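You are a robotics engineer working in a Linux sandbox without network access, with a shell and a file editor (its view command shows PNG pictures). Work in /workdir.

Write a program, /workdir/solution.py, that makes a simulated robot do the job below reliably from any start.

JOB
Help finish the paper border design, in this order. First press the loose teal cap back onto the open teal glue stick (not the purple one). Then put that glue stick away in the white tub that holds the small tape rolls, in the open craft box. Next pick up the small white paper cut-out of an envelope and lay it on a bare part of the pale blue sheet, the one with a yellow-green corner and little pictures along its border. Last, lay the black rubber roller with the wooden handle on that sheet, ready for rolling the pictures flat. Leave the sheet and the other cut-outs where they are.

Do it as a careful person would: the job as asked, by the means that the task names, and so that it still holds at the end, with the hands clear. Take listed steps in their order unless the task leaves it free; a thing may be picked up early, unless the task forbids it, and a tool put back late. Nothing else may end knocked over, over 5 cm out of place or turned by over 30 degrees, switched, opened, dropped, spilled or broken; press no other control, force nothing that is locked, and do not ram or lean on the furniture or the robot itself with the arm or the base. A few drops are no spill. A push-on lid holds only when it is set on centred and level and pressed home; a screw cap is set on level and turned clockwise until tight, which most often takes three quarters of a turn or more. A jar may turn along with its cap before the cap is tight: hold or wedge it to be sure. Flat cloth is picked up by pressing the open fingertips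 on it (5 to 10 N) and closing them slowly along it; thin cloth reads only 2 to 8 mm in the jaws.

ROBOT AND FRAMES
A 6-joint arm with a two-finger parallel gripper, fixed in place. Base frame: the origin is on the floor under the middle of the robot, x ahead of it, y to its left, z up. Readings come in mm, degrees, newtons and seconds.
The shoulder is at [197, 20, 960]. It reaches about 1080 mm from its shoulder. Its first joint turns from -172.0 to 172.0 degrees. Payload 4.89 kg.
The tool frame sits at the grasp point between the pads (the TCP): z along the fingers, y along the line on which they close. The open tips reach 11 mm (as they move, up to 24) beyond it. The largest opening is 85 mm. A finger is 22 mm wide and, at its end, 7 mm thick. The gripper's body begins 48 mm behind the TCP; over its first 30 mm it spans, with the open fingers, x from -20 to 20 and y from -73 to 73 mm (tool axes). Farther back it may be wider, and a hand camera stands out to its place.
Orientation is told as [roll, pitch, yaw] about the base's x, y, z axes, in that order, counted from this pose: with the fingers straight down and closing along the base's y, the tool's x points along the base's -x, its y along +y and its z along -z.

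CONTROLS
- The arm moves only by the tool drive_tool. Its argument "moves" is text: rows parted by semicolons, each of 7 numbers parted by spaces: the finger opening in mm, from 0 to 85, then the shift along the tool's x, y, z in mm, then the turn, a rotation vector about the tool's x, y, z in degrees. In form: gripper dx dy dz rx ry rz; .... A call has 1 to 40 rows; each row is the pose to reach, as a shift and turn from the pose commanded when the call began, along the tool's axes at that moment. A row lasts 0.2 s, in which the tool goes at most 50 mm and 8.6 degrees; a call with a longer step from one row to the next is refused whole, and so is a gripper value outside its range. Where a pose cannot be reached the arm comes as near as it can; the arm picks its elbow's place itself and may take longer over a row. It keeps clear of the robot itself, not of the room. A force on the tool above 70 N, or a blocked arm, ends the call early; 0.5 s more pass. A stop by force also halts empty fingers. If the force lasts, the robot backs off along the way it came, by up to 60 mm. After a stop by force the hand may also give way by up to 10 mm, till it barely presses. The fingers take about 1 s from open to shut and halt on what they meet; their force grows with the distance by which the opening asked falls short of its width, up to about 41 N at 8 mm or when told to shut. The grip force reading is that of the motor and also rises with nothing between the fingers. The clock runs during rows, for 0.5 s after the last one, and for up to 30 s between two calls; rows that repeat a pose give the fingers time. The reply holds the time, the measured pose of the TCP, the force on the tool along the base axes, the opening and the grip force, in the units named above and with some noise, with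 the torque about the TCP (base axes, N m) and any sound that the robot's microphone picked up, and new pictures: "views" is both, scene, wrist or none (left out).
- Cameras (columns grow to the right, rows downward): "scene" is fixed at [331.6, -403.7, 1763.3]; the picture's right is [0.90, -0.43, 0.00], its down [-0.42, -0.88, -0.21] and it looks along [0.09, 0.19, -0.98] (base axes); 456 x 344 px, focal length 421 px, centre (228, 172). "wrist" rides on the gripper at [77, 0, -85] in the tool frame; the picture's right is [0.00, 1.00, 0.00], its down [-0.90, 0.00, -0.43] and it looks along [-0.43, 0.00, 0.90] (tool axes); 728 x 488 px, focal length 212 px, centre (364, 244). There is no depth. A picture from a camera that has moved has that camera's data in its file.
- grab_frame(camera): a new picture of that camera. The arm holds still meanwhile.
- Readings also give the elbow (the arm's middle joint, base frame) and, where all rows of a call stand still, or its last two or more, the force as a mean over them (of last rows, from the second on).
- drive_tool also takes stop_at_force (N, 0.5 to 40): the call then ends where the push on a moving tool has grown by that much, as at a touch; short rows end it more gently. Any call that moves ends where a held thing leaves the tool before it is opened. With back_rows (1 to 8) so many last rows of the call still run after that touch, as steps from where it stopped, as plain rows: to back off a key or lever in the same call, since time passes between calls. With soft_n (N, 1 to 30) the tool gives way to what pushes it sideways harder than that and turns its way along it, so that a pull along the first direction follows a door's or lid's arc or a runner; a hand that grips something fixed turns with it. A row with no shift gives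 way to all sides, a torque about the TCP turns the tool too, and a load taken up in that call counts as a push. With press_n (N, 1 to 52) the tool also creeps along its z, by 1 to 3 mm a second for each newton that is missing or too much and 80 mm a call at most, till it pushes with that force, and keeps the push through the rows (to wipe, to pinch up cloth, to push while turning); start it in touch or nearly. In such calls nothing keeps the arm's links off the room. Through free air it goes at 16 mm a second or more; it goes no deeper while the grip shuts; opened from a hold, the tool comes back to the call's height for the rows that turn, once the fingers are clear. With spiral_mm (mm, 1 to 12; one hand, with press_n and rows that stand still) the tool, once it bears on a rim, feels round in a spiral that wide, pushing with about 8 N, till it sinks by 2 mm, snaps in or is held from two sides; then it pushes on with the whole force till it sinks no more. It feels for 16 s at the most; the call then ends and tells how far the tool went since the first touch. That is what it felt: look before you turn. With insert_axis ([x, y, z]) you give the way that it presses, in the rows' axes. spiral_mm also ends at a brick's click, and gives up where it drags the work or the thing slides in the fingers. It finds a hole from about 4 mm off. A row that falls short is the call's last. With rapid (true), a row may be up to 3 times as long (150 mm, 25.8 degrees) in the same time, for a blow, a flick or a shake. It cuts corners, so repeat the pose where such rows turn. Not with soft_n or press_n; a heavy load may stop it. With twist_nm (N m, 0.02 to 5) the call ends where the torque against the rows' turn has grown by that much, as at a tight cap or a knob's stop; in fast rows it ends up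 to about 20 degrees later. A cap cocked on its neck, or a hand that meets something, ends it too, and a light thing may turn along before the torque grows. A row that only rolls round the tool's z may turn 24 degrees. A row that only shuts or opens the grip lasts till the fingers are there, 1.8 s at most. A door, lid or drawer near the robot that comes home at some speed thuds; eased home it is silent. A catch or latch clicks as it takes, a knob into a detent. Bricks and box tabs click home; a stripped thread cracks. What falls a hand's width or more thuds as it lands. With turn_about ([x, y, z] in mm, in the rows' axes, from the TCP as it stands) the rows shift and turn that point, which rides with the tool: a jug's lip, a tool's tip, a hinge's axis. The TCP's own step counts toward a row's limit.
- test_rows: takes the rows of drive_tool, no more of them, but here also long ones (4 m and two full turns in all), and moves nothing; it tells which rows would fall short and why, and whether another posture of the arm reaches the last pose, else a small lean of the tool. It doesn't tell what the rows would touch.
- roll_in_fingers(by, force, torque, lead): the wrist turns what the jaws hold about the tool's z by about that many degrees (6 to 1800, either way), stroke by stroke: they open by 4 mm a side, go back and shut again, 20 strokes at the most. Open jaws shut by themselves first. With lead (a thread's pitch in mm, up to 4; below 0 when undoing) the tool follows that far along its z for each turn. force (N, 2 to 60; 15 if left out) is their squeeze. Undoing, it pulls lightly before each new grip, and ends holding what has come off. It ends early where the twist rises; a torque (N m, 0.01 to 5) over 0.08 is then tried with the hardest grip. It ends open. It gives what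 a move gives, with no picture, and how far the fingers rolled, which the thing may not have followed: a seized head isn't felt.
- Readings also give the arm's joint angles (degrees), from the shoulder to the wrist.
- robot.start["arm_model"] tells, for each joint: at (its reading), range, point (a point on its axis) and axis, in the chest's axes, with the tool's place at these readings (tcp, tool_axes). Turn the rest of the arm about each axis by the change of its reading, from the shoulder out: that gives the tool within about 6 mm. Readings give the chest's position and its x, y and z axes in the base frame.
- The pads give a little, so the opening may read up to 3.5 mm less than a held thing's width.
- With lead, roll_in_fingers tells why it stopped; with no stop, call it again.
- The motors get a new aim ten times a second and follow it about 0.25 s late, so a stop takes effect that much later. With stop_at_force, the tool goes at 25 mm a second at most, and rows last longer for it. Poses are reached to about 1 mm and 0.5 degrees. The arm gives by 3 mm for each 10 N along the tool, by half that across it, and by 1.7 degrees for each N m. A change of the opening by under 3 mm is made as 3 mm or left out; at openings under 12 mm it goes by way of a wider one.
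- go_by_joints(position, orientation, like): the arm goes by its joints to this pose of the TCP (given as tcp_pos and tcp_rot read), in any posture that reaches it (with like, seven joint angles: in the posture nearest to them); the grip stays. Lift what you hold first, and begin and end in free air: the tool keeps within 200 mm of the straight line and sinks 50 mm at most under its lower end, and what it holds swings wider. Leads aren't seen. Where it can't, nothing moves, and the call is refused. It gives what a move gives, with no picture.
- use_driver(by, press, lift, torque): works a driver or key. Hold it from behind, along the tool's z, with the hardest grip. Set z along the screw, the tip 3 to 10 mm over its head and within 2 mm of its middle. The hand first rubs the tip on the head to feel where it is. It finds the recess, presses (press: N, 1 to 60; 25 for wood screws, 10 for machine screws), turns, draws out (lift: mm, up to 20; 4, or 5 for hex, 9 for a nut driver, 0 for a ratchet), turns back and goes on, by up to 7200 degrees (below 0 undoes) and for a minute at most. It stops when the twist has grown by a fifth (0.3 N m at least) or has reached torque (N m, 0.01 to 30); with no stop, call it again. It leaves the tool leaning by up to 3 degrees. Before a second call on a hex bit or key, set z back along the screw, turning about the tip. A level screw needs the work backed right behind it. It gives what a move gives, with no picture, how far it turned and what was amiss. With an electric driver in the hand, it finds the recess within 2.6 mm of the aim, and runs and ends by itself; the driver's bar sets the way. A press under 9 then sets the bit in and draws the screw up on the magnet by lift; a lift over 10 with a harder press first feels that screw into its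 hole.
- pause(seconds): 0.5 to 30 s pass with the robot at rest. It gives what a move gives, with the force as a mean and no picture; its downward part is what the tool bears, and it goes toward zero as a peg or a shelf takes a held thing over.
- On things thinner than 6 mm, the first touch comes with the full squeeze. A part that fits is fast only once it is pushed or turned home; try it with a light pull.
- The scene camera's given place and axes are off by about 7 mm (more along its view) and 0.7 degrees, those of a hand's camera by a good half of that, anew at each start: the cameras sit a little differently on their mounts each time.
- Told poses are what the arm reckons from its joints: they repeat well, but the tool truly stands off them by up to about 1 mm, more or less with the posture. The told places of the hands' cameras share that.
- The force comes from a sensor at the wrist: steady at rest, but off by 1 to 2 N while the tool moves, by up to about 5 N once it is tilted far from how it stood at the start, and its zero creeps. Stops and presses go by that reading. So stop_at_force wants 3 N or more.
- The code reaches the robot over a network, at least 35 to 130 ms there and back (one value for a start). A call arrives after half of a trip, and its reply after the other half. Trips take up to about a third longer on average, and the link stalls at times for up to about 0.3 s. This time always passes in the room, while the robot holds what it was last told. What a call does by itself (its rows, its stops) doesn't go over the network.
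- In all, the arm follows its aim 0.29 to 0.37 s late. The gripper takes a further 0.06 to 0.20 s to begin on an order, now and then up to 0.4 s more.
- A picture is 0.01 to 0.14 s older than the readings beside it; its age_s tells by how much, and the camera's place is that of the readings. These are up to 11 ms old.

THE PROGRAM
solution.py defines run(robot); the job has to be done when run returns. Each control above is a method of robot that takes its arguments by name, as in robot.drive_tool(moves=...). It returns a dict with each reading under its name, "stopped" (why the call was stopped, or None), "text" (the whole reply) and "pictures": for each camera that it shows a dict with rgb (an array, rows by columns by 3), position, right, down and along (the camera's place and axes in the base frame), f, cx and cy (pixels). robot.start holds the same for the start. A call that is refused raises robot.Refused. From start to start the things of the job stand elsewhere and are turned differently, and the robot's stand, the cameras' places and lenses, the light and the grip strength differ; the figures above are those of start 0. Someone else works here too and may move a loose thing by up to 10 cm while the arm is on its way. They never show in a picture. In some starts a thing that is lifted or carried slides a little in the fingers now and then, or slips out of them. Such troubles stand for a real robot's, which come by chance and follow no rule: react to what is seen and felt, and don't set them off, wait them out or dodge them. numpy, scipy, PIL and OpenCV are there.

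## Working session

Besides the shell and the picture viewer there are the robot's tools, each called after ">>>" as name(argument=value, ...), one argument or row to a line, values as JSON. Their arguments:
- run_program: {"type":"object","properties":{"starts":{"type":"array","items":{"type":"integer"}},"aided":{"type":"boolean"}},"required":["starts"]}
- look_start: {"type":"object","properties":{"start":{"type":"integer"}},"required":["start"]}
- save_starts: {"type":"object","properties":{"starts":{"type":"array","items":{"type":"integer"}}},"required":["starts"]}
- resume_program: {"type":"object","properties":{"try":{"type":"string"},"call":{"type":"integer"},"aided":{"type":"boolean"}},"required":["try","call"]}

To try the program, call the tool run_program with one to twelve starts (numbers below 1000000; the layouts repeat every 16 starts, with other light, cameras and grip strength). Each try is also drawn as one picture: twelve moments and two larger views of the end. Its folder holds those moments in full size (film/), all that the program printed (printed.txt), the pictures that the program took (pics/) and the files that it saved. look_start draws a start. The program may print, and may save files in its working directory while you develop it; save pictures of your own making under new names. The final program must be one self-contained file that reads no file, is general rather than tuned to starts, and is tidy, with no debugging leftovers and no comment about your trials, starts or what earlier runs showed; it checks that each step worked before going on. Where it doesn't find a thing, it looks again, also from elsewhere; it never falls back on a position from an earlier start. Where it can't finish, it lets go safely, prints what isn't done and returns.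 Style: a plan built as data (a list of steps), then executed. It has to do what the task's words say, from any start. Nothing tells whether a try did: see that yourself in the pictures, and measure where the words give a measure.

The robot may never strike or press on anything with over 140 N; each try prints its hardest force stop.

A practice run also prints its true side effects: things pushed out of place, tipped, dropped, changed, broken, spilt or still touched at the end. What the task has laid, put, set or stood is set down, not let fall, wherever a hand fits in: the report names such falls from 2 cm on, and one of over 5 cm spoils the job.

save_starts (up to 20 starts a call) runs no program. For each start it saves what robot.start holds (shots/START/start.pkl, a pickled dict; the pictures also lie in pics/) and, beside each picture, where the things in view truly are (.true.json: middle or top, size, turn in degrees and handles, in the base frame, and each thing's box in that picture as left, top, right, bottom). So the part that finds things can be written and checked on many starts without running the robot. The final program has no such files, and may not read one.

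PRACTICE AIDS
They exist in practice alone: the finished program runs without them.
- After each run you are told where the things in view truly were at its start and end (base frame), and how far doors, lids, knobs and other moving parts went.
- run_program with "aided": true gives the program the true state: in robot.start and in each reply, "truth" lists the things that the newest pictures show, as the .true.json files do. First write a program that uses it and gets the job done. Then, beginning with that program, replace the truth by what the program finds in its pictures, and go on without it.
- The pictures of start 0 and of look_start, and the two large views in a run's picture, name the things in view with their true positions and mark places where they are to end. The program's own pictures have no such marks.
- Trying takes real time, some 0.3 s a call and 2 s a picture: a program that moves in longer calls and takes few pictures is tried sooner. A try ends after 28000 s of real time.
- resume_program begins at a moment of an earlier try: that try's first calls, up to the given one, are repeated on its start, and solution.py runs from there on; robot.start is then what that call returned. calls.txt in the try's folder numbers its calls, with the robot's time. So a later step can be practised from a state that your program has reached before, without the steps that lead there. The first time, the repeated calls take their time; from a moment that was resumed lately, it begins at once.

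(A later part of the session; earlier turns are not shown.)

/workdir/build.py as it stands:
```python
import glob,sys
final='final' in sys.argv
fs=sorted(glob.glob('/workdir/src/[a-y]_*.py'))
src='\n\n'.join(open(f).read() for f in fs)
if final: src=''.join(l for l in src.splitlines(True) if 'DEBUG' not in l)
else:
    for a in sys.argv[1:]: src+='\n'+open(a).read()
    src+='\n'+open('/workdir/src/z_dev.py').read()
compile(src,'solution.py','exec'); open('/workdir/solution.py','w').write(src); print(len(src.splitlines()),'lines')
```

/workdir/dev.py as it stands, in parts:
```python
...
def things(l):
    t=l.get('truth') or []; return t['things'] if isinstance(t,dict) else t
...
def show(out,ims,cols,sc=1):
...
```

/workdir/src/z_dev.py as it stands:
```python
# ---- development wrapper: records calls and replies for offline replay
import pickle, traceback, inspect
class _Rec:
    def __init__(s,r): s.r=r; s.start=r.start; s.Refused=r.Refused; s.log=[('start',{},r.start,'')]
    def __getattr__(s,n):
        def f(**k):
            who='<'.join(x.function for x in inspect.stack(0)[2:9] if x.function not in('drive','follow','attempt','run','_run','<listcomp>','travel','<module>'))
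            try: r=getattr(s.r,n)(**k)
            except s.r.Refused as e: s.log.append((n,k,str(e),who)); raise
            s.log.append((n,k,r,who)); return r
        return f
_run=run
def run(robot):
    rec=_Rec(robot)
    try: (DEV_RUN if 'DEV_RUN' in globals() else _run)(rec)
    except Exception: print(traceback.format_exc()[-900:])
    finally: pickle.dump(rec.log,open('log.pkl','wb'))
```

```bash
cd /workdir && cat src/e_job.py
```

```text
# ---------------------------------------------------------------- the job

Held = namedtuple('Held', 'name width body foot angles offsets', defaults=(None,) * 4)


class Job:
    """The actions of the plan.  Each one looks first, acts, and raises Trouble unless it worked."""

    def __init__(self, robot):
        self.robot, self.arm = robot, Arm(robot)
        self.z = self.table = self.chart = self.sheet = self.held = None
        self.views, self.places, self.surveys, self.snapped = [], {}, 0, False

    # ------------------------------------------------------------ looking

    def survey(self):
        """Picture the table from above; each further survey looks from other places."""
        arm = self.arm
        z = arm.ceiling - 320.0 if self.z is None else self.z
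        points = survey_points(self.robot.start['pictures']['scene'], z, 3 + self.surveys % 2)
        points = min(points, points[::-1], key=lambda way: apart(way[0], arm.pose.position))
        distance = (405.0, 350.0, 330.0)[self.surveys % 3]
        self.views = [arm.look(point, distance, 0.6 * outward(point), grip=None if self.held else WIDE)
                      for point in points]
        self.surveys += 1
        if self.z is None:
            self.z = calibrate(self.views, arm.mount, find_table_height(self.views), False)
            arm.ceiling = self.z + 235.0
        self.draw_chart()

    def draw_chart(self):
        self.table = find_table(self.views, self.z)
        self.chart = Chart(self.views, self.table, self.z)

    def calibrate_camera(self):
        """Turn the camera over the small things, touch the bare table, and fit the camera's mount."""
        arm, chart = self.arm, self.chart
        scraps = cv2.morphologyEx(np.uint8(chart.clutter), cv2.MORPH_TOPHAT, disc(22)) > 0
        points, tall = chart.grid.points(self.z), chart.distance(chart.tall)
        handy = self.table.holds(points, 120.0) & (np.linalg.norm(points[..., :2] - FIRST_AXIS, axis=-1) < 780.0)
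        variety = blur(cv2.Canny(255 * np.uint8(scraps), 50, 150), 30.0)
        middle = points[np.unravel_index((variety * (handy & (tall > 150.0))).argmax(), tall.shape)]
        for turn in (-115.0, 0.0, 115.0):
            arm.travel(Pose(middle + 150.0 * UP, np.array([0.0, 0.0, swing(middle) + turn])),
                       None if turn < 0 else self.z + 150.0, look=True)
            self.views.append(arm.view)
        self.z = calibrate(self.views, arm.mount, self.z, False)
        self.draw_chart()
        spot = self.bare_spot(middle, 45.0, 140.0)
        pose = Pose.placing(TIPS, spot, arm.pose.angles)
        arm.travel(pose.shifted(24.0 * UP), self.z + 130.0, grip=0.0)
        if not arm.feel(pose.shifted(-24.0 * UP), 3.0, 3.0):
            raise Trouble('the table is not where the pictures put it')
        self.z = arm.pose.position[2] - TIP - 0.2
        arm.ceiling = self.z + 235.0
        arm.lift(110.0, grip=WIDE)
        calibrate(self.views, arm.mount, self.z, True)
        self.draw_chart()

    def bare_spot(self, near, gap, headroom):
        """The place on bare table nearest to a point, with that gap to all things and more to tall ones."""
        chart = self.chart
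        points = chart.grid.points(self.z)
        taken = chart.clutter | ~self.table.holds(points, 40.0)
        if self.places.get('roller'):
            taken |= chart.covered(self.places['roller'].footprint(), 5.0)
        lack = np.maximum(gap - chart.distance(taken), 0) + np.maximum(headroom - chart.distance(chart.tall), 0)
        lack += np.maximum(np.linalg.norm(points[..., :2] - FIRST_AXIS, axis=-1) - 820.0, 0)
        return points[np.unravel_index((np.linalg.norm(points - near, axis=-1) + 20 * lack).argmin(), lack.shape)]

    def look_about(self, point, distance=235.0, spread=40.0):
        """Two pictures from either side of a point."""
        yaw, point = outward(point), at_height(point, self.z)
        sides = sorted((point + side * spread * heading(yaw + 90) for side in (-1, 1)),
                       key=lambda side: apart(side, self.arm.pose.position))
        return [self.arm.look(side, distance, yaw, grip=None if self.held else WIDE) for side in sides]

    def locate(self, name, guess, close_look):
        """Find a thing: where it was last seen, where the survey suggests, and then in new surveys."""
        for attempt in range(4):
            if attempt > 1:
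                self.survey()
            if attempt:
                points = guess()[:3]
            else:
                points = [self.places[name][0]] if self.places.get(name) else []
            for point in points:
                found = close_look(point)
                if found and apart(found[0], point) > 45.0:
                    found = close_look(found[0])
                if found:
                    self.places[name] = found
                    return found
        self.places.pop(name, None)
        raise Trouble(f'the {name} is nowhere to be seen')

    def locate_rod(self, name, length, other=None):
        def pick_from(views, grid, least):
            rods = find_rods(views, grid, self.z, length, least)
            return [rod for rod in rods if not other or apart(rod.centre, other.centre) > 22.0]

        def guess():
            rods = pick_from(self.views, self.chart.grid, 0.15)
            return [rod.centre for k, rod in enumerate(rods)
                    if all(apart(rod.centre, better.centre) > 30.0 for better in rods[:k])]

        def close_look(point):
            views = self.look_about(point, 200.0 if length == CAP_HEIGHT else 250.0, 45.0)
            rod = next(iter(pick_from(views, Grid.around(point, 150.0, 2.0), 0.45)), None)
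            return settle_rod(views, rod) if rod and rod.standing and length != STICK_SHOULDER else rod

        return self.locate(name, guess, close_look)

    def note_roller(self):
        """Note where the roller lies, to keep clear of it."""
        self.places['roller'] = find_roller(self.views, self.chart.grid, self.z, self.chart.top)

    # ------------------------------------------------------------ holding

    def roomy_yaw(self, point, opening, wish, own_radius=0.0):
        """The yaw nearest to `wish` at which the open fingers have room beside a point."""
        chart = self.chart
        others = chart.tall & (np.linalg.norm(chart.grid.points(0.0)[..., :2] - point[:2], axis=-1) > own_radius)
        distance = chart.distance(others)

        def merit(yaw):
            room = hand_room(chart, distance, [Pose(point, np.array([0.0, 0.0, yaw]))], finger_balls(opening))
            return min(room, 25.0) - 0.03 * abs(yaw - wish)

        return max((yaw for yaw in wish + np.arange(-180.0, 181.0, 5.0) if wrist_allows(yaw, point)), key=merit)

    def check_grip(self):
        if abs(self.arm.opening - self.held.width) > max(0.17 * self.held.width, 0.8):
            name, self.held = self.held.name, None
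            raise Trouble(f'the {name} is not in the fingers')

    def take_standing(self, name, rod, yaw, depth):
        """Grip a standing cap or stick with the fingertips that far below its top, and note how it is held."""
        arm = self.arm
        for _ in range(2):
            top = at_height(rod.centre, self.z + rod.length)
            hover = arm.upright(TIPS, top + 14.0 * UP, yaw)
            arm.travel(hover, hover.position[2] + 25.0, grip=50.0, look=True)
            seen = settle_rod([arm.view], rod, True)
            if teal_share(arm.view, seen) < 0.3:
                raise Trouble(f'the {name} has been moved')
            rod, shift = seen, apart(seen.centre, rod.centre)
            if shift < 4.0:
                break
        if arm.feel(arm.upright(TIPS, at_height(rod.centre, self.z + rod.length - depth), yaw)):
            raise Trouble(f'the fingers met something beside the {name}')
        arm.jaws(30.0, 10.0, look=True)
        self.held = Held(name, 2 * STICK_RADIUS)
        self.check_grip()
        rod = settle_rod([arm.view], rod._replace(centre=at_height(arm.pose.outer(TIPS), rod.centre[2])), True)
        self.held = self.held._replace(body=arm.pose.inner(rod.body()), angles=arm.pose.angles,
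                                       foot=arm.pose.inner(at_height(rod.centre, self.z)),
                                       offsets=end_offsets(arm.view, rod.body()))

    def holding(self, target, yaw, tilt=0.0):
        """The pose at which the foot of the held cap or stick is at `target`."""
        return Pose.placing(self.held.foot, target, [self.held.angles[0], self.held.angles[1] + tilt, yaw])

    def slide_in_fingers(self):
        """By how many pixels the held thing's ends have moved since it was gripped."""
        self.check_grip()
        return end_offsets(self.arm.view, self.arm.pose.outer(self.held.body)) - self.held.offsets

    def set_down(self, spot):
        """Stand the held cap or stick on a spot, let go and rise."""
        arm = self.arm
        yaw = np.clip(arm.pose.angles[2], swing(spot) - WRIST_RANGE, swing(spot) + WRIST_RANGE)
        arm.travel(self.holding(spot + 16.0 * UP, yaw), arm.pose.position[2])
        arm.feel(self.holding(spot - 12.0 * UP, yaw), 3.0, 3.0)
        self.let_go(44.0)

    def let_go(self, opening):
        self.arm.jaws(self.held.width + 4.0, opening)
        self.held = None
        self.arm.lift(45.0, step=15.0)

    # ------------------------------------------------------------ the cap

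    def find_open_stick(self):
        stick = self.locate_rod('glue stick', STICK_SHOULDER)
        if not stick.standing:
            raise Trouble('the glue stick has fallen over')

    def take_cap(self):
        cap = self.locate_rod('cap', CAP_HEIGHT, self.places['glue stick'])
        if not cap.standing:
            raise Trouble('the cap lies on its side')
        self.take_standing('cap', cap, self.roomy_yaw(cap.centre, 50.0, outward(cap.centre), 22.0), 19.0)

    def see_neck(self):
        """The middle of the open stick's top, seen from straight above, and the yaw for work there."""
        arm = self.arm
        for attempt in range(4):
            stick = self.places['glue stick']
            neck = at_height(stick.centre, self.z + STICK_HEIGHT)
            yaw = self.roomy_yaw(neck, 50.0, arm.pose.angles[2], 24.0)
            found = centre_of_neck(arm.look(neck, 152.0, yaw, over=neck[2] + 67.0), neck)
            self.check_grip()
            if found is None:
                self.find_open_stick()
                continue
            self.places['glue stick'] = stick._replace(centre=at_height(found, stick.centre[2]))
            if apart(found, neck) < 5.0:
                return found, yaw
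        raise Trouble("the glue stick's top cannot be made out")

    def set_cap_on(self):
        """Hook the tilted cap over the stick's neck and level it as it sinks."""
        arm = self.arm
        entry = [(3.5, 4.0, 16), (3.5, 0.8, 16), (3.5, 0.8, 16), (1.0, 0.8, 16), (-2.0, 0.8, 16), (-2.0, 0.0, 13),
                 (-2.0, -0.7, 10), (-2.0, -1.5, 7), (-2.0, -2.5, 4), (-1.5, -4.0, 1), (0.0, -6.0, 0), (0.0, -8.0, 0)]
        arm.lift(20.0, step=10.0)
        for ahead, aside in ((0, 0), (0, 0), (0, 1.3), (0, -1.3), (1.3, 0), (-1.3, 0)):
            neck, yaw = self.see_neck()
            if np.abs(self.slide_in_fingers()).max() > 1.6:
                self.regrip_cap(neck)
                continue
            neck = neck + ahead * heading(yaw) + aside * heading(yaw + 90)

            def tilted(back, up, tilt):
                return self.holding(neck - back * heading(yaw) + up * UP, yaw, -tilt)

            arm.follow([tilted(3.5, 32.0, 16), tilted(3.5, 9.0, 16)], step=25.0)
            arm.follow([tilted(3.5, 8.0, 16)])
            arm.follow([tilted(*waypoint) for waypoint in entry], stop_at_force=4.0)
            self.check_grip()
            if arm.pose.outer(self.held.foot)[2] < neck[2] - 5.5:
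                arm.heard = ''
                arm.feel(tilted(0.0, -17.0, 0), 12.0, 2.0)
                self.places['cap'] = None
                self.let_go(44.0)
                return
            arm.lift(20.0, step=5.0)
        raise Trouble('the cap does not go onto the neck')

    def regrip_cap(self, near):
        """The cap has slid in the fingers: stand it on the table and take it afresh."""
        spot = self.bare_spot(near, 32.0, 70.0)
        self.set_down(spot)
        self.places['cap'] = Rod(spot + CAP_HEIGHT / 2 * UP, UP, CAP_HEIGHT)
        self.take_cap()
        self.arm.lift(20.0, step=10.0)

    def press_cap(self):
        """Press on the cap's top with the shut fingertips until it snaps home."""
        arm = self.arm
        top = at_height(self.places['glue stick'].centre, self.z + CAPPED_HEIGHT)
        pose = arm.upright(TIPS, top, arm.pose.angles[2])
        arm.follow([pose.shifted(22.0 * UP)], grip=0.0)
        arm.jaws(0.0)
        if not arm.feel(pose.shifted(-4.0 * UP), 4.0, 3.0):
            raise Trouble('the cap is not on the stick')
        for force in (15.0, 28.0, 40.0, 52.0):
            arm.press(force)
            if 'snap' in arm.heard:
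                break
        height = arm.pose.position[2] - pose.position[2]
        arm.lift(20.0, step=4.0)
        if height > 3.0:
            raise Trouble('the cap stands too high on the stick')
        self.places['glue stick'] = Rod(top - CAPPED_HEIGHT / 2 * UP, UP, CAPPED_HEIGHT)

    # ------------------------------------------------------------ the tub

    def find_tub(self):
        def guess():
            return find_rings(self.views, self.chart.grid, self.z, 'navy', 1.0, 0.05, 3)

        def close_look(point):
            view = self.arm.look(at_height(point, self.z), 250.0, outward(point), over=self.z + 165.0,
                                 grip=None if self.held else WIDE)
            return find_tub([view], point, self.z)

        return self.locate('tub', guess, close_look)

    def take_stick(self):
        stick = self.locate_rod('glue stick', CAPPED_HEIGHT)
        if not stick.standing:
            raise Trouble('the glue stick has fallen over')
        self.take_standing('glue stick', stick, self.roomy_yaw(stick.centre, 50.0, self.arm.pose.angles[2], 24.0), 35.0)

    def stand_in_tub(self):
        arm = self.arm
        arm.lift(30.0, step=10.0)
        spot = free_spot(self.find_tub())
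        yaw = arm.pose.angles[2]
        arm.follow([self.holding(spot + (TUB_RIM + 8.0) * UP, yaw)], look=True)
        print('   slide', self.slide_in_fingers())
        arm.feel(self.holding(spot - 6.0 * UP, yaw), 3.0)
        self.check_grip()
        if arm.pose.outer(self.held.foot)[2] > spot[2] + 8.0:
            raise Trouble("the glue stick met something above the tub's floor")
        self.let_go(42.0)
        self.places['glue stick'] = Rod(spot + CAPPED_HEIGHT / 2 * UP, UP, CAPPED_HEIGHT)

    def check_stick(self):
        stick = self.places['glue stick']
        view = self.arm.look(stick.centre, 215.0, self.arm.pose.angles[2], grip=WIDE)
        if teal_share(view, stick) < 0.3:
            raise Trouble('the glue stick does not stand in the tub')

    # ------------------------------------------------------------ the envelope

    def find_sheet(self):
        """Find the sheet's bare part, and a spot on it for the envelope that leaves room for the roller."""
        if self.sheet:
            return
        for attempt in range(3):
            if attempt:
                self.survey()
            bare = self.chart.bare_sheet()
            if bare is not None:
                break
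        else:
            raise Trouble('the sheet is nowhere to be seen')
        chart = self.chart
        room = -chart.distance(bare)
        rollers, prints, gaps = roller_places(chart, room, chart.distance(chart.tall))
        spots = chart.grid.points(self.z)[::3, ::3][room[::3, ::3] > min(36.0, room.max() - 6.0)]
        spot = max(spots, key=lambda spot: min(chart.grid.read(room, spot)[0] - 33.0,
                                               gaps_beside(prints, gaps, spot).max()))
        self.sheet = Sheet(chart, room, spot, rollers, prints, gaps)

    def find_envelope(self):
        def guess():
            found = find_envelope(self.views, self.chart.grid, self.z)
            return [found.centre] if found else []

        def close_look(point):
            view = self.arm.look(point, 235.0, np.clip(self.arm.pose.angles[2], swing(point) - 90, swing(point) + 90),
                                 grip=WIDE)
            return find_envelope([view], Grid.around(point, 150.0, 1.0), self.z)

        return self.locate('envelope', guess, close_look)

    def tall_things(self, chart):
        """Distances from what the hand could knock over; the teal stick counts where it now stands."""
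        return chart.distance(chart.tall | chart.covered(self.places['glue stick'].body(), 4.0))

    def slide_envelope(self):
        """Slide the envelope under the shut fingertips until its end juts over the table's edge."""
        arm = self.arm
        for _ in range(4):
            envelope = self.find_envelope()
            if self.table.beyond(envelope.centre) > -60.0:
                self.see_edge(arm.view, envelope.centre)
            jut = self.table.beyond(envelope.centre) + ENVELOPE_LENGTH / 2
            if abs(jut - OVERHANG) < 3.5 and abs(wrap(envelope.angle - self.table.edge.angle, 180.0)) < 12.0:
                return
            path = self.way_to_edge(envelope)
            arm.travel(path[0].shifted(45.0 * UP), self.z + 150.0, grip=40.0, look=True)
            if not self.still_there(envelope):
                continue
            arm.follow([path[0].shifted(10.0 * UP)], grip=0.0)
            arm.jaws(0.0)
            if not arm.feel(path[0].shifted(-6.0 * UP), 3.0, 3.0):
                raise Trouble('the fingertips do not reach the envelope')
            arm.follow(path, step=12.0, turn=6.0, press_n=4.0)
            arm.lift(25.0, step=8.0)
            self.places['envelope'] = Flat(at_height(path[-1].position, self.z), self.table.edge.angle)
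        raise Trouble('the envelope does not come to the edge')

    def still_there(self, envelope):
        """Whether the last picture shows white paper all over the envelope's place."""
        view = self.arm.view
        inside, outside = (view.sample(view.blue, rectangle(*envelope, ENVELOPE_LENGTH - less, ENVELOPE_WIDTH - less, 6)[None])
                           for less in (8.0, -8.0))
        return np.mean(inside - outside > 0.08) > 0.6

    def see_edge(self, view, near):
        table = self.table
        edge = find_edge(view, near - table.beyond(near) * heading(table.edge.angle), table.edge.angle)
        if edge:
            shift = (edge.centre - table.edge.centre) @ heading(table.edge.angle + 90)
            self.table = table._replace(edge=edge, sides=np.subtract(table.sides, shift))

    def way_to_edge(self, envelope):
        """Picture the way from the envelope to the table's edge afresh, and plan the slide."""
        arm, table = self.arm, self.table
        inward = -heading(table.edge.angle)
        foot = envelope.centre + table.beyond(envelope.centre) * inward
        views = [arm.view]
        if apart(foot, envelope.centre) > 60.0:
            across = heading(table.edge.angle + 90)
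            middle = (foot + envelope.centre) / 2
            for point in (middle + 70.0 * across, middle - 70.0 * across, foot + 50.0 * inward):
                views.append(arm.look(point, 260.0, arm.pose.angles[2], over=self.z + 175.0))
            self.see_edge(views[-1], foot)
            self.way = Chart(views, self.table, self.z)
        chart = self.way if len(views) > 1 else Chart(views + self.views, self.table, self.z)
        clutter = chart.clutter & ~chart.covered(rectangle(*envelope, ENVELOPE_LENGTH, ENVELOPE_WIDTH), 6.0)
        if self.places.get('roller'):
            clutter |= chart.covered(self.places['roller'].footprint(), 0.0)
        return plan_slide(chart, self.table, envelope, chart.distance(clutter), self.tall_things(chart))

    def take_envelope(self):
        """Take the jutting end by its faces, from the side."""
        arm, envelope, edge = self.arm, self.places['envelope'], self.table.edge
        tips = envelope.centre + (6.0 - self.table.beyond(envelope.centre)) * heading(edge.angle) + 4.0 * UP
        for swivel in (15.0, 0.0, 25.0, -12.0, 35.0, -25.0):
            grasp = Pose.placing(TIPS, tips, sideways(wrap(edge.angle + 180.0) + swivel, 10.0))
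            ready = grasp.shifted(-40.0 * grasp.axes[:, 2])
            high = ready.shifted(150.0 * UP)
            way = [Pose(high.position, grasp.angles * [0, 0, 1]), high, ready]
            if arm.can_follow(way + [grasp]):
                break
        else:
            raise Trouble('the arm cannot come at the envelope from the side')
        arm.follow(way, grip=24.0)
        if arm.feel(grasp):
            raise Trouble('the fingers met something at the edge')
        arm.jaws(18.0, 12.0, 0.0)
        self.held = Held('envelope', 1.4)
        self.check_grip()
        arm.lift(25.0, step=8.0)
        self.check_grip()

    def lay_envelope(self):
        arm, sheet = self.arm, self.sheet
        chart = sheet.chart
        others = self.tall_things(chart)
        others = np.minimum(others, chart.distance(chart.clutter & (sheet.room < -45.0)))
        steep = Pose(arm.pose.position + 130.0 * UP, sideways(arm.pose.angles[2] + 90.0, 38.0))

        def release(direction):
            return Pose.placing(TIPS, sheet.spot - 16.0 * heading(direction) + 13.5 * UP, sideways(direction, 38.0))

        def merit(direction):
            poses = [release(direction), release(direction).shifted(-40.0 * heading(direction))]
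            return min(hand_room(chart, others, poses), 70.0) - 0.1 * abs(direction - steep.angles[2] - 90.0)

        for direction in sorted(outward(sheet.spot) + np.arange(-75.0, 76.0, 15.0), key=merit, reverse=True):
            pose = release(direction)
            way = [steep, Pose(at_height(pose.position, steep.position[2]), pose.angles), pose.shifted(18.0 * UP)]
            if arm.can_follow(way + [pose, pose.shifted(-40.0 * heading(direction))]):
                break
        else:
            raise Trouble('the arm cannot bring the envelope to the sheet')
        arm.follow(way, step=35.0)
        self.check_grip()
        arm.feel(pose, 3.0, 4.0)
        arm.jaws(12.0, 12.0)
        self.held = None
        arm.follow([arm.pose.shifted(-38.0 * heading(direction))], step=6.0)
        high = arm.raised(arm.pose, self.z + 170.0)
        arm.follow([high, Pose(high.position, high.angles * [0, 0, 1])])
        self.places['envelope'] = Flat(sheet.spot, direction)

    def check_envelope(self):
        spot = self.places['envelope'].centre
        view = self.arm.look(spot, 250.0, outward(spot), over=self.z + 165.0, grip=WIDE)
        envelope = find_envelope([view], Grid.around(spot, 110.0, 1.0), self.z, False)
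        if not envelope or self.sheet.chart.grid.read(self.sheet.room, envelope.centre)[0] < 15.0:
            raise Trouble('the envelope does not lie on the bare part of the sheet')
        self.places['envelope'] = envelope

    # ------------------------------------------------------------ the roller

    def find_roller(self):
        def guess():
            found = find_roller(self.views, self.chart.grid, self.z, self.chart.top)
            return [found.drum] if found else []

        def close_look(point):
            known = self.places.get('roller')
            middle = known.spine(45.0) if known and apart(known.drum, point) < 5.0 else point
            views = self.look_about(middle, 290.0, 30.0)
            grid = Grid.around(point, 170.0, 2.0)
            return find_roller(views, grid, self.z, self.table.holds(grid.points(self.z), -15.0))

        return self.locate('roller', guess, close_look)

    def take_roller(self):
        """Grip the handle next to the frame, near the roller's balance point."""
        arm, sheet = self.arm, self.sheet
        roller = self.find_roller()
        chart, opening = self.chart, 38.0
        tall = chart.distance(chart.tall & ~chart.covered(roller.drum_body(), 14.0))
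        gaps = gaps_beside(sheet.prints, sheet.gaps, self.places['envelope'].centre)
        options = []
        for distance, flip in itertools.product((HANDLE_START + 13.0, HANDLE_START + 28.0), (0.0, 180.0)):
            point = roller.spine(distance)
            yaw = swing(point) + wrap(roller.angle + flip - swing(point))
            lean = np.radians(np.abs(arm.upright(TIPS - 8.0 * UP, point, yaw).angles[:2]))
            dip = (point[2] - self.z - 2.5 - np.sin(lean) @ [opening / 2 + 7.0, 11.0]) / np.cos(lean).prod()
            grasp = arm.upright(TIPS - min(dip, 10.0) * UP, point, yaw)
            for goal, gap in zip(sheet.rollers, gaps):
                turn = swing(goal.drum) + wrap(yaw + goal.angle - roller.angle - swing(goal.drum)) - yaw
                if wrist_allows(yaw, point) and wrist_allows(yaw + turn, goal.spine(distance)) and gap > gaps.max() - 12:
                    merit = gap - 0.02 * abs(turn) - 0.5 * distance - 0.02 * abs(yaw - arm.pose.angles[2])
                    options.append((merit + 2 * min(hand_room(chart, tall, [grasp]), 15.0), grasp, goal, turn))
        if not options:
            raise Trouble('the wrist cannot turn the roller onto the sheet')
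        _, grasp, goal, turn = max(options, key=lambda option: option[0])
        back = -grasp.axes[:, 2]
        arm.travel(grasp.shifted(45.0 * back), self.z + 150.0, grip=opening, look=True)
        view = arm.view
        if contrast([view], 'unred', roller.drum_body(), 4.0) < -1:
            raise Trouble('the roller has been moved')
        if arm.feel(grasp):
            raise Trouble('the fingers met something beside the handle')
        arm.jaws(26.0, 0.0, look=True)
        self.held = Held('roller', 2 * HANDLE_RADIUS - 1.0, foot=arm.pose.inner(roller.drum))
        self.check_grip()
        self.roller_goal = goal, Pose.placing(self.held.foot, goal.drum, arm.pose.angles + turn * UP)

    def lay_roller(self):
        arm = self.arm
        goal, pose = self.roller_goal
        arm.lift(30.0, step=10.0)
        self.check_grip()
        arm.travel(pose.shifted(30.0 * UP), self.z + 165.0, step=35.0, look=True)
        self.check_grip()
        arm.feel(pose.shifted(-3.0 * UP), 6.0, 4.0)
        self.let_go(38.0)
        self.places['roller'] = goal

    def check_roller(self):
        goal, sheet = self.places['roller'], self.sheet
        view = self.arm.look(at_height(goal.spine(55.0), self.z), 300.0, self.arm.pose.angles[2], grip=WIDE)
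        roller = find_roller([view], Grid.around(goal.drum, 120.0, 2.0), self.z)
        if not roller or sheet.chart.grid.read(sheet.room, roller.footprint()).min() < -25.0:
            raise Trouble('the roller does not lie on the sheet')
        self.places['roller'] = roller

    # ------------------------------------------------------------ after trouble, and at the end

    def clear_hand(self):
        """Rise clear of everything, with the fingers down."""
        arm = self.arm
        if abs(arm.pose.angles[0]) > 60.0:
            if not self.held:
                arm.jaws(24.0)
            arm.follow([arm.pose.shifted(-35.0 * arm.pose.axes[:, 2] * [1, 1, 0])], step=10.0)
        if self.held and self.held.body is not None:
            arm.follow([arm.raised(arm.pose, self.z + 170.0)], step=15.0)
            self.set_down(self.bare_spot(at_height(arm.pose.position, self.z), 35.0, 80.0))
        if not self.held and arm.grip < 30.0 < arm.opening + 15.0:
            arm.jaws(arm.opening + 14.0)
        high = arm.raised(arm.pose, arm.ceiling)
        arm.follow([high, arm.raised(Pose(high.position, high.angles * [0, 0, 1]), arm.ceiling)], step=30.0)


Sheet = namedtuple('Sheet', 'chart room spot rollers prints gaps')
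Step = namedtuple('Step', 'goal tries actions')

PLAN = [
    Step('look over the table', 2, [Job.survey, Job.calibrate_camera, Job.note_roller]),
    Step('press the cap onto the teal glue stick', 5,
         [Job.find_open_stick, Job.take_cap, Job.set_cap_on, Job.press_cap]),
    Step('put the glue stick in the tape tub', 4, [Job.find_tub, Job.take_stick, Job.stand_in_tub, Job.check_stick]),
    Step('lay the envelope on the sheet', 4,
         [Job.find_sheet, Job.slide_envelope, Job.take_envelope, Job.lay_envelope, Job.check_envelope]),
    Step('lay the roller on the sheet', 4, [Job.take_roller, Job.lay_roller, Job.check_roller]),
]


def attempt(job, actions):
    """Run actions in order; tell whether all of them worked."""
    try:
        for action in actions:
            action(job)
    except Trouble as trouble:
        print(f'Trouble: {trouble}.')
        return False
    return True


def run(robot):
    job = Job(robot)
    for number, step in enumerate(PLAN):
        for _ in range(step.tries):
            if attempt(job, step.actions):
                print(f'Done: {step.goal}.')
                break
            attempt(job, [Job.clear_hand])
        else:
            print('Not done: ' + '; '.join(later.goal for later in PLAN[number:]) + '.')
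            return
    attempt(job, [Job.clear_hand])
```

```bash
cd /workdir && sed -i 's/self.views, self.places, self.surveys, self.snapped = \[\], {}, 0, False/self.views, self.places, self.surveys = [], {}, 0\n        self.way = self.roller_goal = None/' src/e_job.py && python3 build.py && ls runs | tail -5
```

```text
1691 lines
012_start14
012_start2
012_start4
012_start7
012_start9
```

>>> run_program(
  starts=[0,1],
  aided=true,
)

```text
start 0: the program ran to its end; ended at 567 s after 190 calls; force stops 0; side effects: none; picture: runs/013_start0/film.png
truly, at the start (base frame, mm): glue stick middle [485.0, -355.0, 796.0], turned -90.0 degrees; tape tub middle [483.0, -97.0, 777.0], turned -86.0 degrees; envelope cut-out middle [715.0, -304.0, 750.0], its own corners [[702.0, -277.0, 750.0], [695.0, -328.0, 751.0], [728.0, -333.0, 751.0], [735.0, -281.0, 750.0]], 100% lying open; border sheet middle [563.0, 106.0, 750.0], its own corners [[446.0, 238.0, 750.0], [464.0, -41.0, 750.0], [680.0, -26.0, 750.0], [662.0, 252.0, 750.0]], 100% lying open; rubber roller middle [485.0, -561.0, 762.0], turned -152.0 degrees; glue stick cap middle [462.0, -405.0, 832.0], turned -90.0 degrees; glue stick middle [462.0, -405.0, 796.0], turned -90.0 degrees; roller drum middle [426.0, -592.0, 766.0], turned to 2.9 degrees (shut 0.0, open 360.0); glue stick paste middle [485.0, -355.0, 797.0], slid to -0.0 (shut 0.0, open 48.0); glue stick wheel middle [485.0, -355.0, 756.0], turned to -0.0 degrees (shut 0.0, open 2880.0)
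truly, at the end (base frame, mm): glue stick middle [485.0, -355.0, 796.0], turned -90.0 degrees; tape tub middle [483.0, -97.0, 777.0], turned -86.0 degrees; envelope cut-out middle [715.0, -304.0, 750.0], its own corners [[702.0, -277.0, 750.0], [695.0, -328.0, 751.0], [728.0, -333.0, 751.0], [735.0, -281.0, 750.0]], 100% lying open; border sheet middle [563.0, 106.0, 750.0], its own corners [[446.0, 238.0, 750.0], [464.0, -41.0, 750.0], [680.0, -26.0, 750.0], [662.0, 252.0, 750.0]], 100% lying open; rubber roller middle [485.0, -561.0, 762.0], turned -152.0 degrees; glue stick cap middle [462.0, -405.0, 832.0], turned -90.0 degrees; clock cut-out middle [649.0, -427.0, 750.0], its own corners [[638.0, -410.0, 750.0], [631.0, -431.0, 751.0], [659.0, -442.0, 751.0], [665.0, -417.0, 750.0]], 100% lying open; plant cut-out middle [661.0, -550.0, 750.0], its own corners [[640.0, -551.0, 750.0], [644.0, -562.0, 750.0], [677.0, -558.0, 751.0], [669.0, -533.0, 750.0]], 100% lying open; cap cut-out middle [591.0, -406.0, 750.0], its own corners [[582.0, -389.0, 750.0], [584.0, -429.0, 751.0], [604.0, -402.0, 750.0], [598.0, -391.0, 750.0]], 100% lying open; paper burnisher middle [735.0, -550.0, 753.0], turned -78.0 degrees; camera cut-out middle [716.0, -415.0, 750.0], its own corners [[708.0, -393.0, 750.0], [699.0, -430.0, 751.0], [721.0, -436.0, 751.0], [730.0, -399.0, 750.0]], 100% lying open; shoe cut-out middle [635.0, -371.0, 750.0], its own corners [[620.0, -358.0, 750.0], [637.0, -395.0, 751.0], [647.0, -361.0, 750.0], [639.0, -349.0, 750.0]], 100% lying open; glue stick middle [462.0, -405.0, 796.0], turned -90.0 degrees; glue stick wheel middle [462.0, -405.0, 756.0], turned to -0.0 degrees (shut 0.0, open 2880.0); glue stick wheel middle [485.0, -355.0, 756.0],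 turned to -0.0 degrees (shut 0.0, open 2880.0); roller drum middle [426.0, -592.0, 766.0], turned to 2.9 degrees (shut 0.0, open 360.0)
truly, parts that move: roller drum turns from 0 (shut) to 360 (open) degrees: 2.9 at the start, 2.9 to 2.9 on the way, 2.9 at the end; glue stick paste slides from 0 (shut) to 48 (open) mm: -0 at the start, -0 to -0 on the way, -0 at the end; glue stick wheel turns from 0 (shut) to 2880 (open) degrees: -0 at the start, -0 to -0 on the way, -0 at the end; box lid turns from 0 (shut) to 188 (open) degrees: 188 at the start, 188 to 188 on the way, 188 at the end; box latch turns from 0 (shut) to 128 (open) degrees: 128 at the start, 128 to 128 on the way, 128 at the end; glue stick wheel turns from 0 (shut) to 2880 (open) degrees: -0 at the start, -0 to -0 on the way, -0 at the end; glue stick wheel turns from 0 (shut) to 2880 (open) degrees: -0 at the start, -0 to -0 on the way, -0 at the end; binder clip jaw turns from 0 (shut) to 35 (open) degrees: -0 at the start, -0 to -0 on the way, -0 at the end
Done: look over the table.
Trouble: the cap is nowhere to be seen.
Trouble: the cap is nowhere to be seen.
Trouble: the cap is nowhere to be seen.
Trouble: the cap is nowhere to be seen.
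Trouble: the cap is nowhere to be seen.
Not done: press the cap onto the teal glue stick; put the glue stick in the tape tub; lay the envelope on the sheet; lay the roller on the sheet.

start 1: the program ran to its end; ended at 556 s after 176 calls; force stops 0; side effects: none; picture: runs/013_start1/film.png
truly, at the start (base frame, mm): glue stick middle [435.0, -405.0, 796.0], turned -90.0 degrees; tape tub middle [433.0, -147.0, 777.0], turned -86.0 degrees; envelope cut-out middle [665.0, -354.0, 750.0], its own corners [[652.0, -327.0, 750.0], [645.0, -378.0, 751.0], [678.0, -383.0, 751.0], [685.0, -331.0, 750.0]], 100% lying open; border sheet middle [513.0, 56.0, 750.0], its own corners [[396.0, 188.0, 750.0], [414.0, -91.0, 750.0], [630.0, -76.0, 750.0], [612.0, 202.0, 750.0]], 100% lying open; rubber roller middle [423.0, -564.0, 762.0], turned 111.0 degrees; glue stick cap middle [412.0, -455.0, 832.0], turned -90.0 degrees; glue stick paste middle [435.0, -405.0, 797.0], slid to -0.0 (shut 0.0, open 48.0); glue stick middle [412.0, -455.0, 796.0], turned -90.0 degrees; box lid middle [498.0, -278.0, 769.0], turned to 188.0 degrees (shut 0.0, open 188.0); roller drum middle [399.0, -502.0, 766.0], turned to 2.9 degrees (shut 0.0, open 360.0); paper tape roll middle [425.0, -157.0, 765.0], turned -90.0 degrees; eraser middle [512.0, -165.0, 763.0], turned -82.0 degrees; cap cut-out middle [541.0, -456.0, 750.0], its own corners [[532.0, -439.0, 750.0], [534.0, -479.0, 751.0], [554.0, -452.0, 750.0], [548.0, -441.0, 750.0]], 100% lying open; button tub middle [501.0, -143.0, 777.0], turned -86.0 degrees; compartment box middle [488.0, -143.0, 770.0], turned -86.0 degrees; paper tape roll middle [441.0, -109.0, 765.0], turned -90.0 degrees
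truly, at the end (base frame, mm): glue stick middle [435.0, -405.0, 796.0], turned -90.0 degrees; tape tub middle [433.0, -147.0, 777.0], turned -86.0 degrees; envelope cut-out middle [665.0, -354.0, 750.0], its own corners [[652.0, -327.0, 750.0], [645.0, -378.0, 751.0], [678.0, -383.0, 751.0], [685.0, -331.0, 750.0]], 100% lying open; border sheet middle [513.0, 56.0, 750.0], its own corners [[396.0, 188.0, 750.0], [414.0, -91.0, 750.0], [630.0, -76.0, 750.0], [612.0, 202.0, 750.0]], 100% lying open; rubber roller middle [423.0, -564.0, 762.0], turned 111.0 degrees; permanent marker cap middle [680.0, -26.0, 877.0], turned -90.0 degrees; paint marker cap middle [664.0, -15.0, 864.0], turned -56.0 degrees; ballpoint pen cap middle [694.0, -63.0, 876.0], turned -53.0 degrees; highlighter cap middle [664.0, -35.0, 848.0], turned 59.0 degrees; whiteboard marker cap middle [680.0, -9.0, 871.0], turned -152.0 degrees; gel pen cap middle [708.0, -53.0, 882.0], turned -8.0 degrees; felt pen cap middle [719.0, -35.0, 888.0], turned 39.0 degrees; felt pen cap middle [719.0, -16.0, 894.0], turned 89.0 degrees; felt pen cap middle [708.0, 1.0, 886.0], turned 139.0 degrees; pencil middle [676.0, -61.0, 840.0], turned -100.0 degrees; permanent marker middle [680.0, -26.0, 821.0], turned -90.0 degrees
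truly, parts that move: glue stick paste slides from 0 (shut) to 48 (open) mm: -0 at the start, -0 to -0 on the way, -0 at the end; box lid turns from 0 (shut) to 188 (open) degrees: 188 at the start, 188 to 188 on the way, 188 at the end; roller drum turns from 0 (shut) to 360 (open) degrees: 2.9 at the start, 2.9 to 2.9 on the way, 2.9 at the end; glue stick wheel turns from 0 (shut) to 2880 (open) degrees: -0 at the start, -0 to -0 on the way, -0 at the end; glue stick wheel turns from 0 (shut) to 2880 (open) degrees: -0 at the start, -0 to -0 on the way, -0 at the end; glue stick wheel turns from 0 (shut) to 2880 (open) degrees: -0 at the start, -0 to -0 on the way, -0 at the end; binder clip jaw turns from 0 (shut) to 35 (open) degrees: -0 at the start, -0 to -0 on the way, -0 at the end; binder clip jaw turns from 0 (shut) to 35 (open) degrees: -0 at the start, -0 to -0 on the way, -0 at the end
Done: look over the table.
Trouble: the cap is nowhere to be seen.
Trouble: the cap is nowhere to be seen.
Trouble: the cap is nowhere to be seen.
Trouble: the cap is nowhere to be seen.
Trouble: the cap is nowhere to be seen.
Not done: press the cap onto the teal glue stick; put the glue stick in the tape tub; lay the envelope on the sheet; lay the roller on the sheet.
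```

```bash
cd /workdir && cat dev.py && ls runs/013_start0 && cat > lg.py <<'E'
import pickle,sys,numpy as np
def load(run): return pickle.load(open(f'/workdir/runs/{run}/log.pkl','rb'))
if __name__=='__main__':
    L=load(sys.argv[1]); a=int(sys.argv[2]) if len(sys.argv)>2 else 0; b=int(sys.argv[3]) if len(sys.argv)>3 else len(L)
    for i,(n,k,r,who) in list(enumerate(L))[a:b]:
        if isinstance(r,str): print(i,n,'REFUSED',r[:100]); continue
        if n=='test_rows': print(i,n,r['text'][:80]); continue
        ex={x:y for x,y in k.items() if x not in('moves','views')}
        oth={x:r[x] for x in r if x not in ('clock','tcp_pos','tcp_rot','force','ft_torque','opening','finger_force','joint angles','elbow','chest position','chest axes','stopped','text','pictures','truth','arm_model')}
        print(i,f"{r['clock']:.0f}s",np.round(r['tcp_pos'],1).tolist(),np.round(r['tcp_rot']).astype(int).tolist(),'F',np.round(r['force']).astype(int).tolist(),'o',r['opening'],'g',round(r['finger_force']),'P' if r.get('pictures') else '',(r.get('stopped') or '')[:50],ex or '',str(oth)[:90] if oth else '',who[:40])
E
python3 lg.py 013_start0 0 40
```

```text
import pickle, numpy as np, cv2, glob, time, sys, types
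def module():
    src=''.join(open(f).read()+'\n\n' for f in sorted(glob.glob('/workdir/src/[a-y]_*.py')))
    m=types.ModuleType('S'); open('/tmp/S.py','w').write(src); exec(compile(src,'/tmp/S.py','exec'),m.__dict__); return m
S=module()
STARTS=[1,2,4,7,9,10,13,14]
def things(l):
    t=l.get('truth') or []; return t['things'] if isinstance(t,dict) else t
def data(s,cal=True):
    L=pickle.load(open(f'/workdir/runs/012_start{s}/log.pkl','rb')); mount=np.zeros(6); V={}; T={}
    for l in L:
        if l.get('pictures'): V.setdefault(l['tag'],[]).append(S.View(l,mount))
        if l['tag']=='touch': T['touch']=l
        for t in things(l): T.setdefault(t['name'],[]); T[t['name']]+=[t] if t not in T[t['name']] else []
    o=np.array(T['envelope cut-out'][0]['centre'])-[715,-304,750]; o[2]=0
    if cal: mount[:]=pickle.load(open('/workdir/v/mounts.pkl','rb'))[s]
    return V,T,o,mount
def show(out,ims,cols,sc=1):
    r=[]
    for im in ims:
        im=np.nan_to_num(np.asarray(im))
        if im.dtype!=np.uint8: im=np.clip(im*255,0,255).astype(np.uint8)
        if im.ndim==2: im=np.dstack([im]*3)
        r.append(cv2.resize(im,None,fx=sc,fy=sc,interpolation=cv2.INTER_CUBIC if sc>1 else cv2.INTER_AREA) if sc!=1 else im)
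    H=max(i.shape[0] for i in r)+2;W=max(i.shape[1] for i in r)+2
    o=np.full((-(-len(r)//cols)*H,cols*W,3),90,np.uint8)
    for k,i in enumerate(r): o[k//cols*H:k//cols*H+i.shape[0],k%cols*W:k%cols*W+i.shape[1]]=i
    cv2.imwrite(out,o[...,::-1])
calls.txt
film
film.png
log.pkl
pics
printed.txt
solution.py
0 0s [263.9, -473.6, 1102.9] [0, 0, 0] F [0, 0, 0] o 85.2 g 0 P    
1 3s [515.8, -477.4, 1102.7] [0, 0, -29] F [0, 1, 0] o 85.2 g 0 P   {'mean force': [0.28, 0.68, -0.25], "joints allow a turn about the tool's z of": [200.0, - look<survey
2 5s [625.2, -602.4, 1106.0] [-1, -3, -29] F [0, 0, -1] o 85.2 g 0 P   {'mean force': [0.44, 0.29, 0.15], "joints allow a turn about the tool's z of": [200.0, -1 look<survey
3 8s [834.7, -281.9, 1107.1] [-1, -4, -12] F [0, 0, 0] o 85.2 g 0 P   {'mean force': [0.28, 0.13, -0.16], "joints allow a turn about the tool's z of": [190.0, - look<survey
4 11s [558.5, -176.8, 1102.1] [0, 0, -12] F [1, 1, 0] o 85.2 g 0 P   {'mean force': [-0.03, 0.34, -0.31], "joints allow a turn about the tool's z of": [190.0,  look<survey
5 14s [554.5, 57.3, 1104.1] [0, 0, 4] F [0, 0, 0] o 85.2 g 0 P   {'mean force': [0.27, 0.86, -0.2], "joints allow a turn about the tool's z of": [180.0, -1 look<survey
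6 17s [879.1, 96.2, 1107.3] [0, -4, 4] F [1, 0, 0] o 85.2 g 0 P   {'mean force': [0.55, 0.21, 0.27], "joints allow a turn about the tool's z of": [180.0, -1 look<survey
7 24s [721.0, -249.4, 1021.1] [0, -1, -112] F [1, 0, 0] o 85.2 g 0    {"joints allow a turn about the tool's z of": [90.0, -250.0]} calibrate_camera
8 27s [656.5, -387.6, 901.0] [0, 0, -159] F [0, 0, 0] o 85.2 g 0 P   {'mean force': [0.58, -0.07, -0.49], "joints allow a turn about the tool's z of": [60.0, - calibrate_camera
9 31s [656.9, -387.3, 902.5] [0, 0, -44] F [0, 0, 0] o 85.2 g 0 P   {'mean force': [0.56, 0.03, -0.3], "joints allow a turn about the tool's z of": [170.0, -1 calibrate_camera
10 36s [657.1, -387.6, 902.1] [0, 0, 71] F [0, 0, 0] o 85.2 g 0 P   {'mean force': [0.01, 0.17, -0.22], "joints allow a turn about the tool's z of": [290.0, - calibrate_camera
11 43s [627.5, -476.1, 800.0] [0, 0, 71] F [0, 0, 0] o 0.0 g 32    {"joints allow a turn about the tool's z of": [290.0, -50.0]} calibrate_camera
12 46s [627.4, -475.8, 773.7] [0, 0, 71] F [1, 0, 0] o 0.0 g 32  stopped in row 12: the force on the tool changed b {'stop_at_force': 3.0} {"joints allow a turn about the tool's z of": [290.0, -50.0], 'stopped in row 12': "the fo feel<calibrate_camera
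13 47s [627.1, -474.6, 883.6] [0, 0, 71] F [0, 0, -1] o 84.8 g 0    {"joints allow a turn about the tool's z of": [290.0, -50.0]} lift<calibrate_camera
14 57s [514.7, -437.4, 913.8] [0, 0, -40] F [0, 0, 0] o 85.2 g 0 P   {'mean force': [0.24, -0.24, -0.46], "joints allow a turn about the tool's z of": [190.0,  look<look_about<close_look<locate<locate
15 59s [572.4, -368.4, 915.2] [0, 0, -40] F [0, 0, -1] o 85.2 g 0 P   {'mean force': [0.67, 0.23, -0.48], "joints allow a turn about the tool's z of": [180.0, - look<look_about<close_look<locate<locate
16 63s [892.8, -363.2, 922.0] [0, -6, -21] F [0, 0, 0] o 85.2 g 0 P   {'mean force': [0.65, 0.08, -0.33], "joints allow a turn about the tool's z of": [180.0, - look<look_about<close_look<locate<locate
17 65s [924.2, -279.0, 921.8] [0, -6, -21] F [1, 0, 1] o 85.2 g 0 P   {'mean force': [0.79, 0.69, 0.23], "joints allow a turn about the tool's z of": [180.0, -1 look<look_about<close_look<locate<locate
18 69s [572.1, -367.4, 864.6] [0, 0, -40] F [0, 0, 0] o 85.2 g 0 P   {'mean force': [0.74, 0.01, -0.61], "joints allow a turn about the tool's z of": [180.0, - look<look_about<close_look<locate<locate
19 71s [515.7, -436.2, 864.8] [0, 0, -40] F [0, 0, 0] o 85.2 g 0 P   {'mean force': [0.09, 0.03, -0.03], "joints allow a turn about the tool's z of": [190.0, - look<look_about<close_look<locate<locate
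20 73s [623.9, -483.3, 864.7] [0, 0, -37] F [0, 0, 0] o 85.2 g 0 P   {'mean force': [0.61, -0.05, -0.57], "joints allow a turn about the tool's z of": [190.0,  look<look_about<close_look<locate<locate
21 75s [678.5, -412.6, 864.5] [0, 0, -37] F [0, 0, -1] o 85.2 g 0 P   {'mean force': [0.44, 0.35, -0.97], "joints allow a turn about the tool's z of": [180.0, - look<look_about<close_look<locate<locate
22 79s [613.3, -103.4, 864.5] [0, 0, -6] F [0, 0, 0] o 85.2 g 0 P   {'mean force': [0.73, -0.19, -0.79], "joints allow a turn about the tool's z of": [190.0,  look<look_about<close_look<locate<locate
23 81s [622.1, -14.4, 864.4] [0, 0, -6] F [0, 0, 0] o 85.2 g 0 P   {'mean force': [0.19, 0.41, -0.4], "joints allow a turn about the tool's z of": [180.0, -1 look<look_about<close_look<locate<locate
24 84s [556.1, 74.4, 1014.8] [0, 0, 5] F [0, 0, 0] o 85.2 g 0 P   {'mean force': [0.19, 0.34, -0.14], "joints allow a turn about the tool's z of": [180.0, - look<survey<locate<locate_rod<take_cap
25 87s [896.9, 129.2, 1015.5] [0, 0, 5] F [0, 0, 0] o 85.2 g 0 P   {'mean force': [0.52, 0.64, 0.03], "joints allow a turn about the tool's z of": [180.0, -1 look<survey<locate<locate_rod<take_cap
26 90s [895.5, -144.4, 1014.5] [0, 0, -6] F [0, 1, -1] o 85.2 g 0 P   {'mean force': [0.22, 0.76, -0.54], "joints allow a turn about the tool's z of": [180.0, - look<survey<locate<locate_rod<take_cap
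27 93s [566.4, -83.8, 1014.2] [0, 0, -6] F [0, 1, -1] o 85.2 g 0 P   {'mean force': [-0.56, 0.54, -0.61], "joints allow a turn about the tool's z of": [190.0,  look<survey<locate<locate_rod<take_cap
28 96s [549.7, -258.7, 1015.2] [0, 0, -18] F [0, 0, -1] o 85.2 g 0 P   {'mean force': [0.31, -0.32, -0.6], "joints allow a turn about the tool's z of": [190.0, - look<survey<locate<locate_rod<take_cap
29 98s [803.7, -401.6, 1013.7] [0, 0, -18] F [0, 1, 0] o 85.2 g 0 P   {'mean force': [0.11, 0.53, 0.42], "joints allow a turn about the tool's z of": [190.0, -1 look<survey<locate<locate_rod<take_cap
30 101s [636.6, -615.7, 1014.4] [0, 0, -29] F [0, 0, -1] o 85.2 g 0 P   {'mean force': [0.28, -0.01, -0.6], "joints allow a turn about the tool's z of": [200.0, - look<survey<locate<locate_rod<take_cap
31 104s [516.9, -480.2, 1015.2] [0, 0, -30] F [0, 0, -1] o 85.2 g 0 P   {'mean force': [-0.02, 0.44, -0.84], "joints allow a turn about the tool's z of": [200.0,  look<survey<locate<locate_rod<take_cap
32 108s [519.1, -456.4, 864.0] [0, 0, -41] F [1, 0, 0] o 85.2 g 0 P   {'mean force': [0.58, -0.06, -0.47], "joints allow a turn about the tool's z of": [190.0,  look<look_about<close_look<locate<locate
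33 110s [577.9, -388.2, 864.2] [0, 0, -41] F [0, 0, -1] o 85.2 g 0 P   {'mean force': [0.61, 0.29, -0.75], "joints allow a turn about the tool's z of": [180.0, - look<look_about<close_look<locate<locate
34 112s [682.7, -416.7, 864.8] [0, 0, -37] F [0, 0, -1] o 85.2 g 0 P   {'mean force': [0.63, 0.18, -0.71], "joints allow a turn about the tool's z of": [180.0, - look<look_about<close_look<locate<locate
35 115s [628.0, -488.8, 864.7] [0, 0, -37] F [0, 0, 0] o 85.2 g 0 P   {'mean force': [0.07, 0.03, -0.35], "joints allow a turn about the tool's z of": [180.0, - look<look_about<close_look<locate<locate
36 119s [616.2, -99.3, 863.4] [0, 0, -6] F [0, 0, 0] o 84.8 g 0 P   {'mean force': [0.38, 0.22, -0.61], "joints allow a turn about the tool's z of": [190.0, - look<look_about<close_look<locate<locate
37 121s [622.9, -10.0, 864.4] [0, 0, -5] F [0, 0, 0] o 85.2 g 0 P   {'mean force': [0.45, 0.31, -0.36], "joints allow a turn about the tool's z of": [180.0, - look<look_about<close_look<locate<locate
38 124s [897.6, 128.2, 994.3] [0, 0, 5] F [0, 1, -1] o 85.2 g 0 P   {'mean force': [0.37, 0.59, -0.49], "joints allow a turn about the tool's z of": [180.0, - look<survey<locate<locate_rod<take_cap
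39 127s [555.0, 74.4, 994.5] [0, 0, 5] F [1, 0, -1] o 85.2 g 0 P   {'mean force': [0.05, 0.47, -0.87], "joints allow a turn about the tool's z of": [180.0, - look<survey<locate<locate_rod<take_cap
```

```bash
cd /workdir && sed -i "s/'truth','arm_model')}/'truth','arm_model','mean force') and not x.startswith(('joints allow','stopped in'))}/" lg.py && cat > t1.py <<'E'
from dev import *
import lg
ims=[]
for run in ('013_start0','013_start1'):
    L=lg.load(run)
    for i in (3,16,17): ims.append(L[i][2]['pictures']['wrist']['rgb'])
    print([ (t['name'],t['centre']) for t in things(L[16][2]) if 'glue' in t['name']])
show('v/a.png',ims,3,0.8)
E
python3 t1.py
```

```text
[('glue stick', [485.0, -355.0, 796.0]), ('glue stick cap', [850.0, -300.0, 764.0])]
[('glue stick', [435.0, -405.0, 796.0]), ('glue stick cap', [800.0, -350.0, 764.0])]
```

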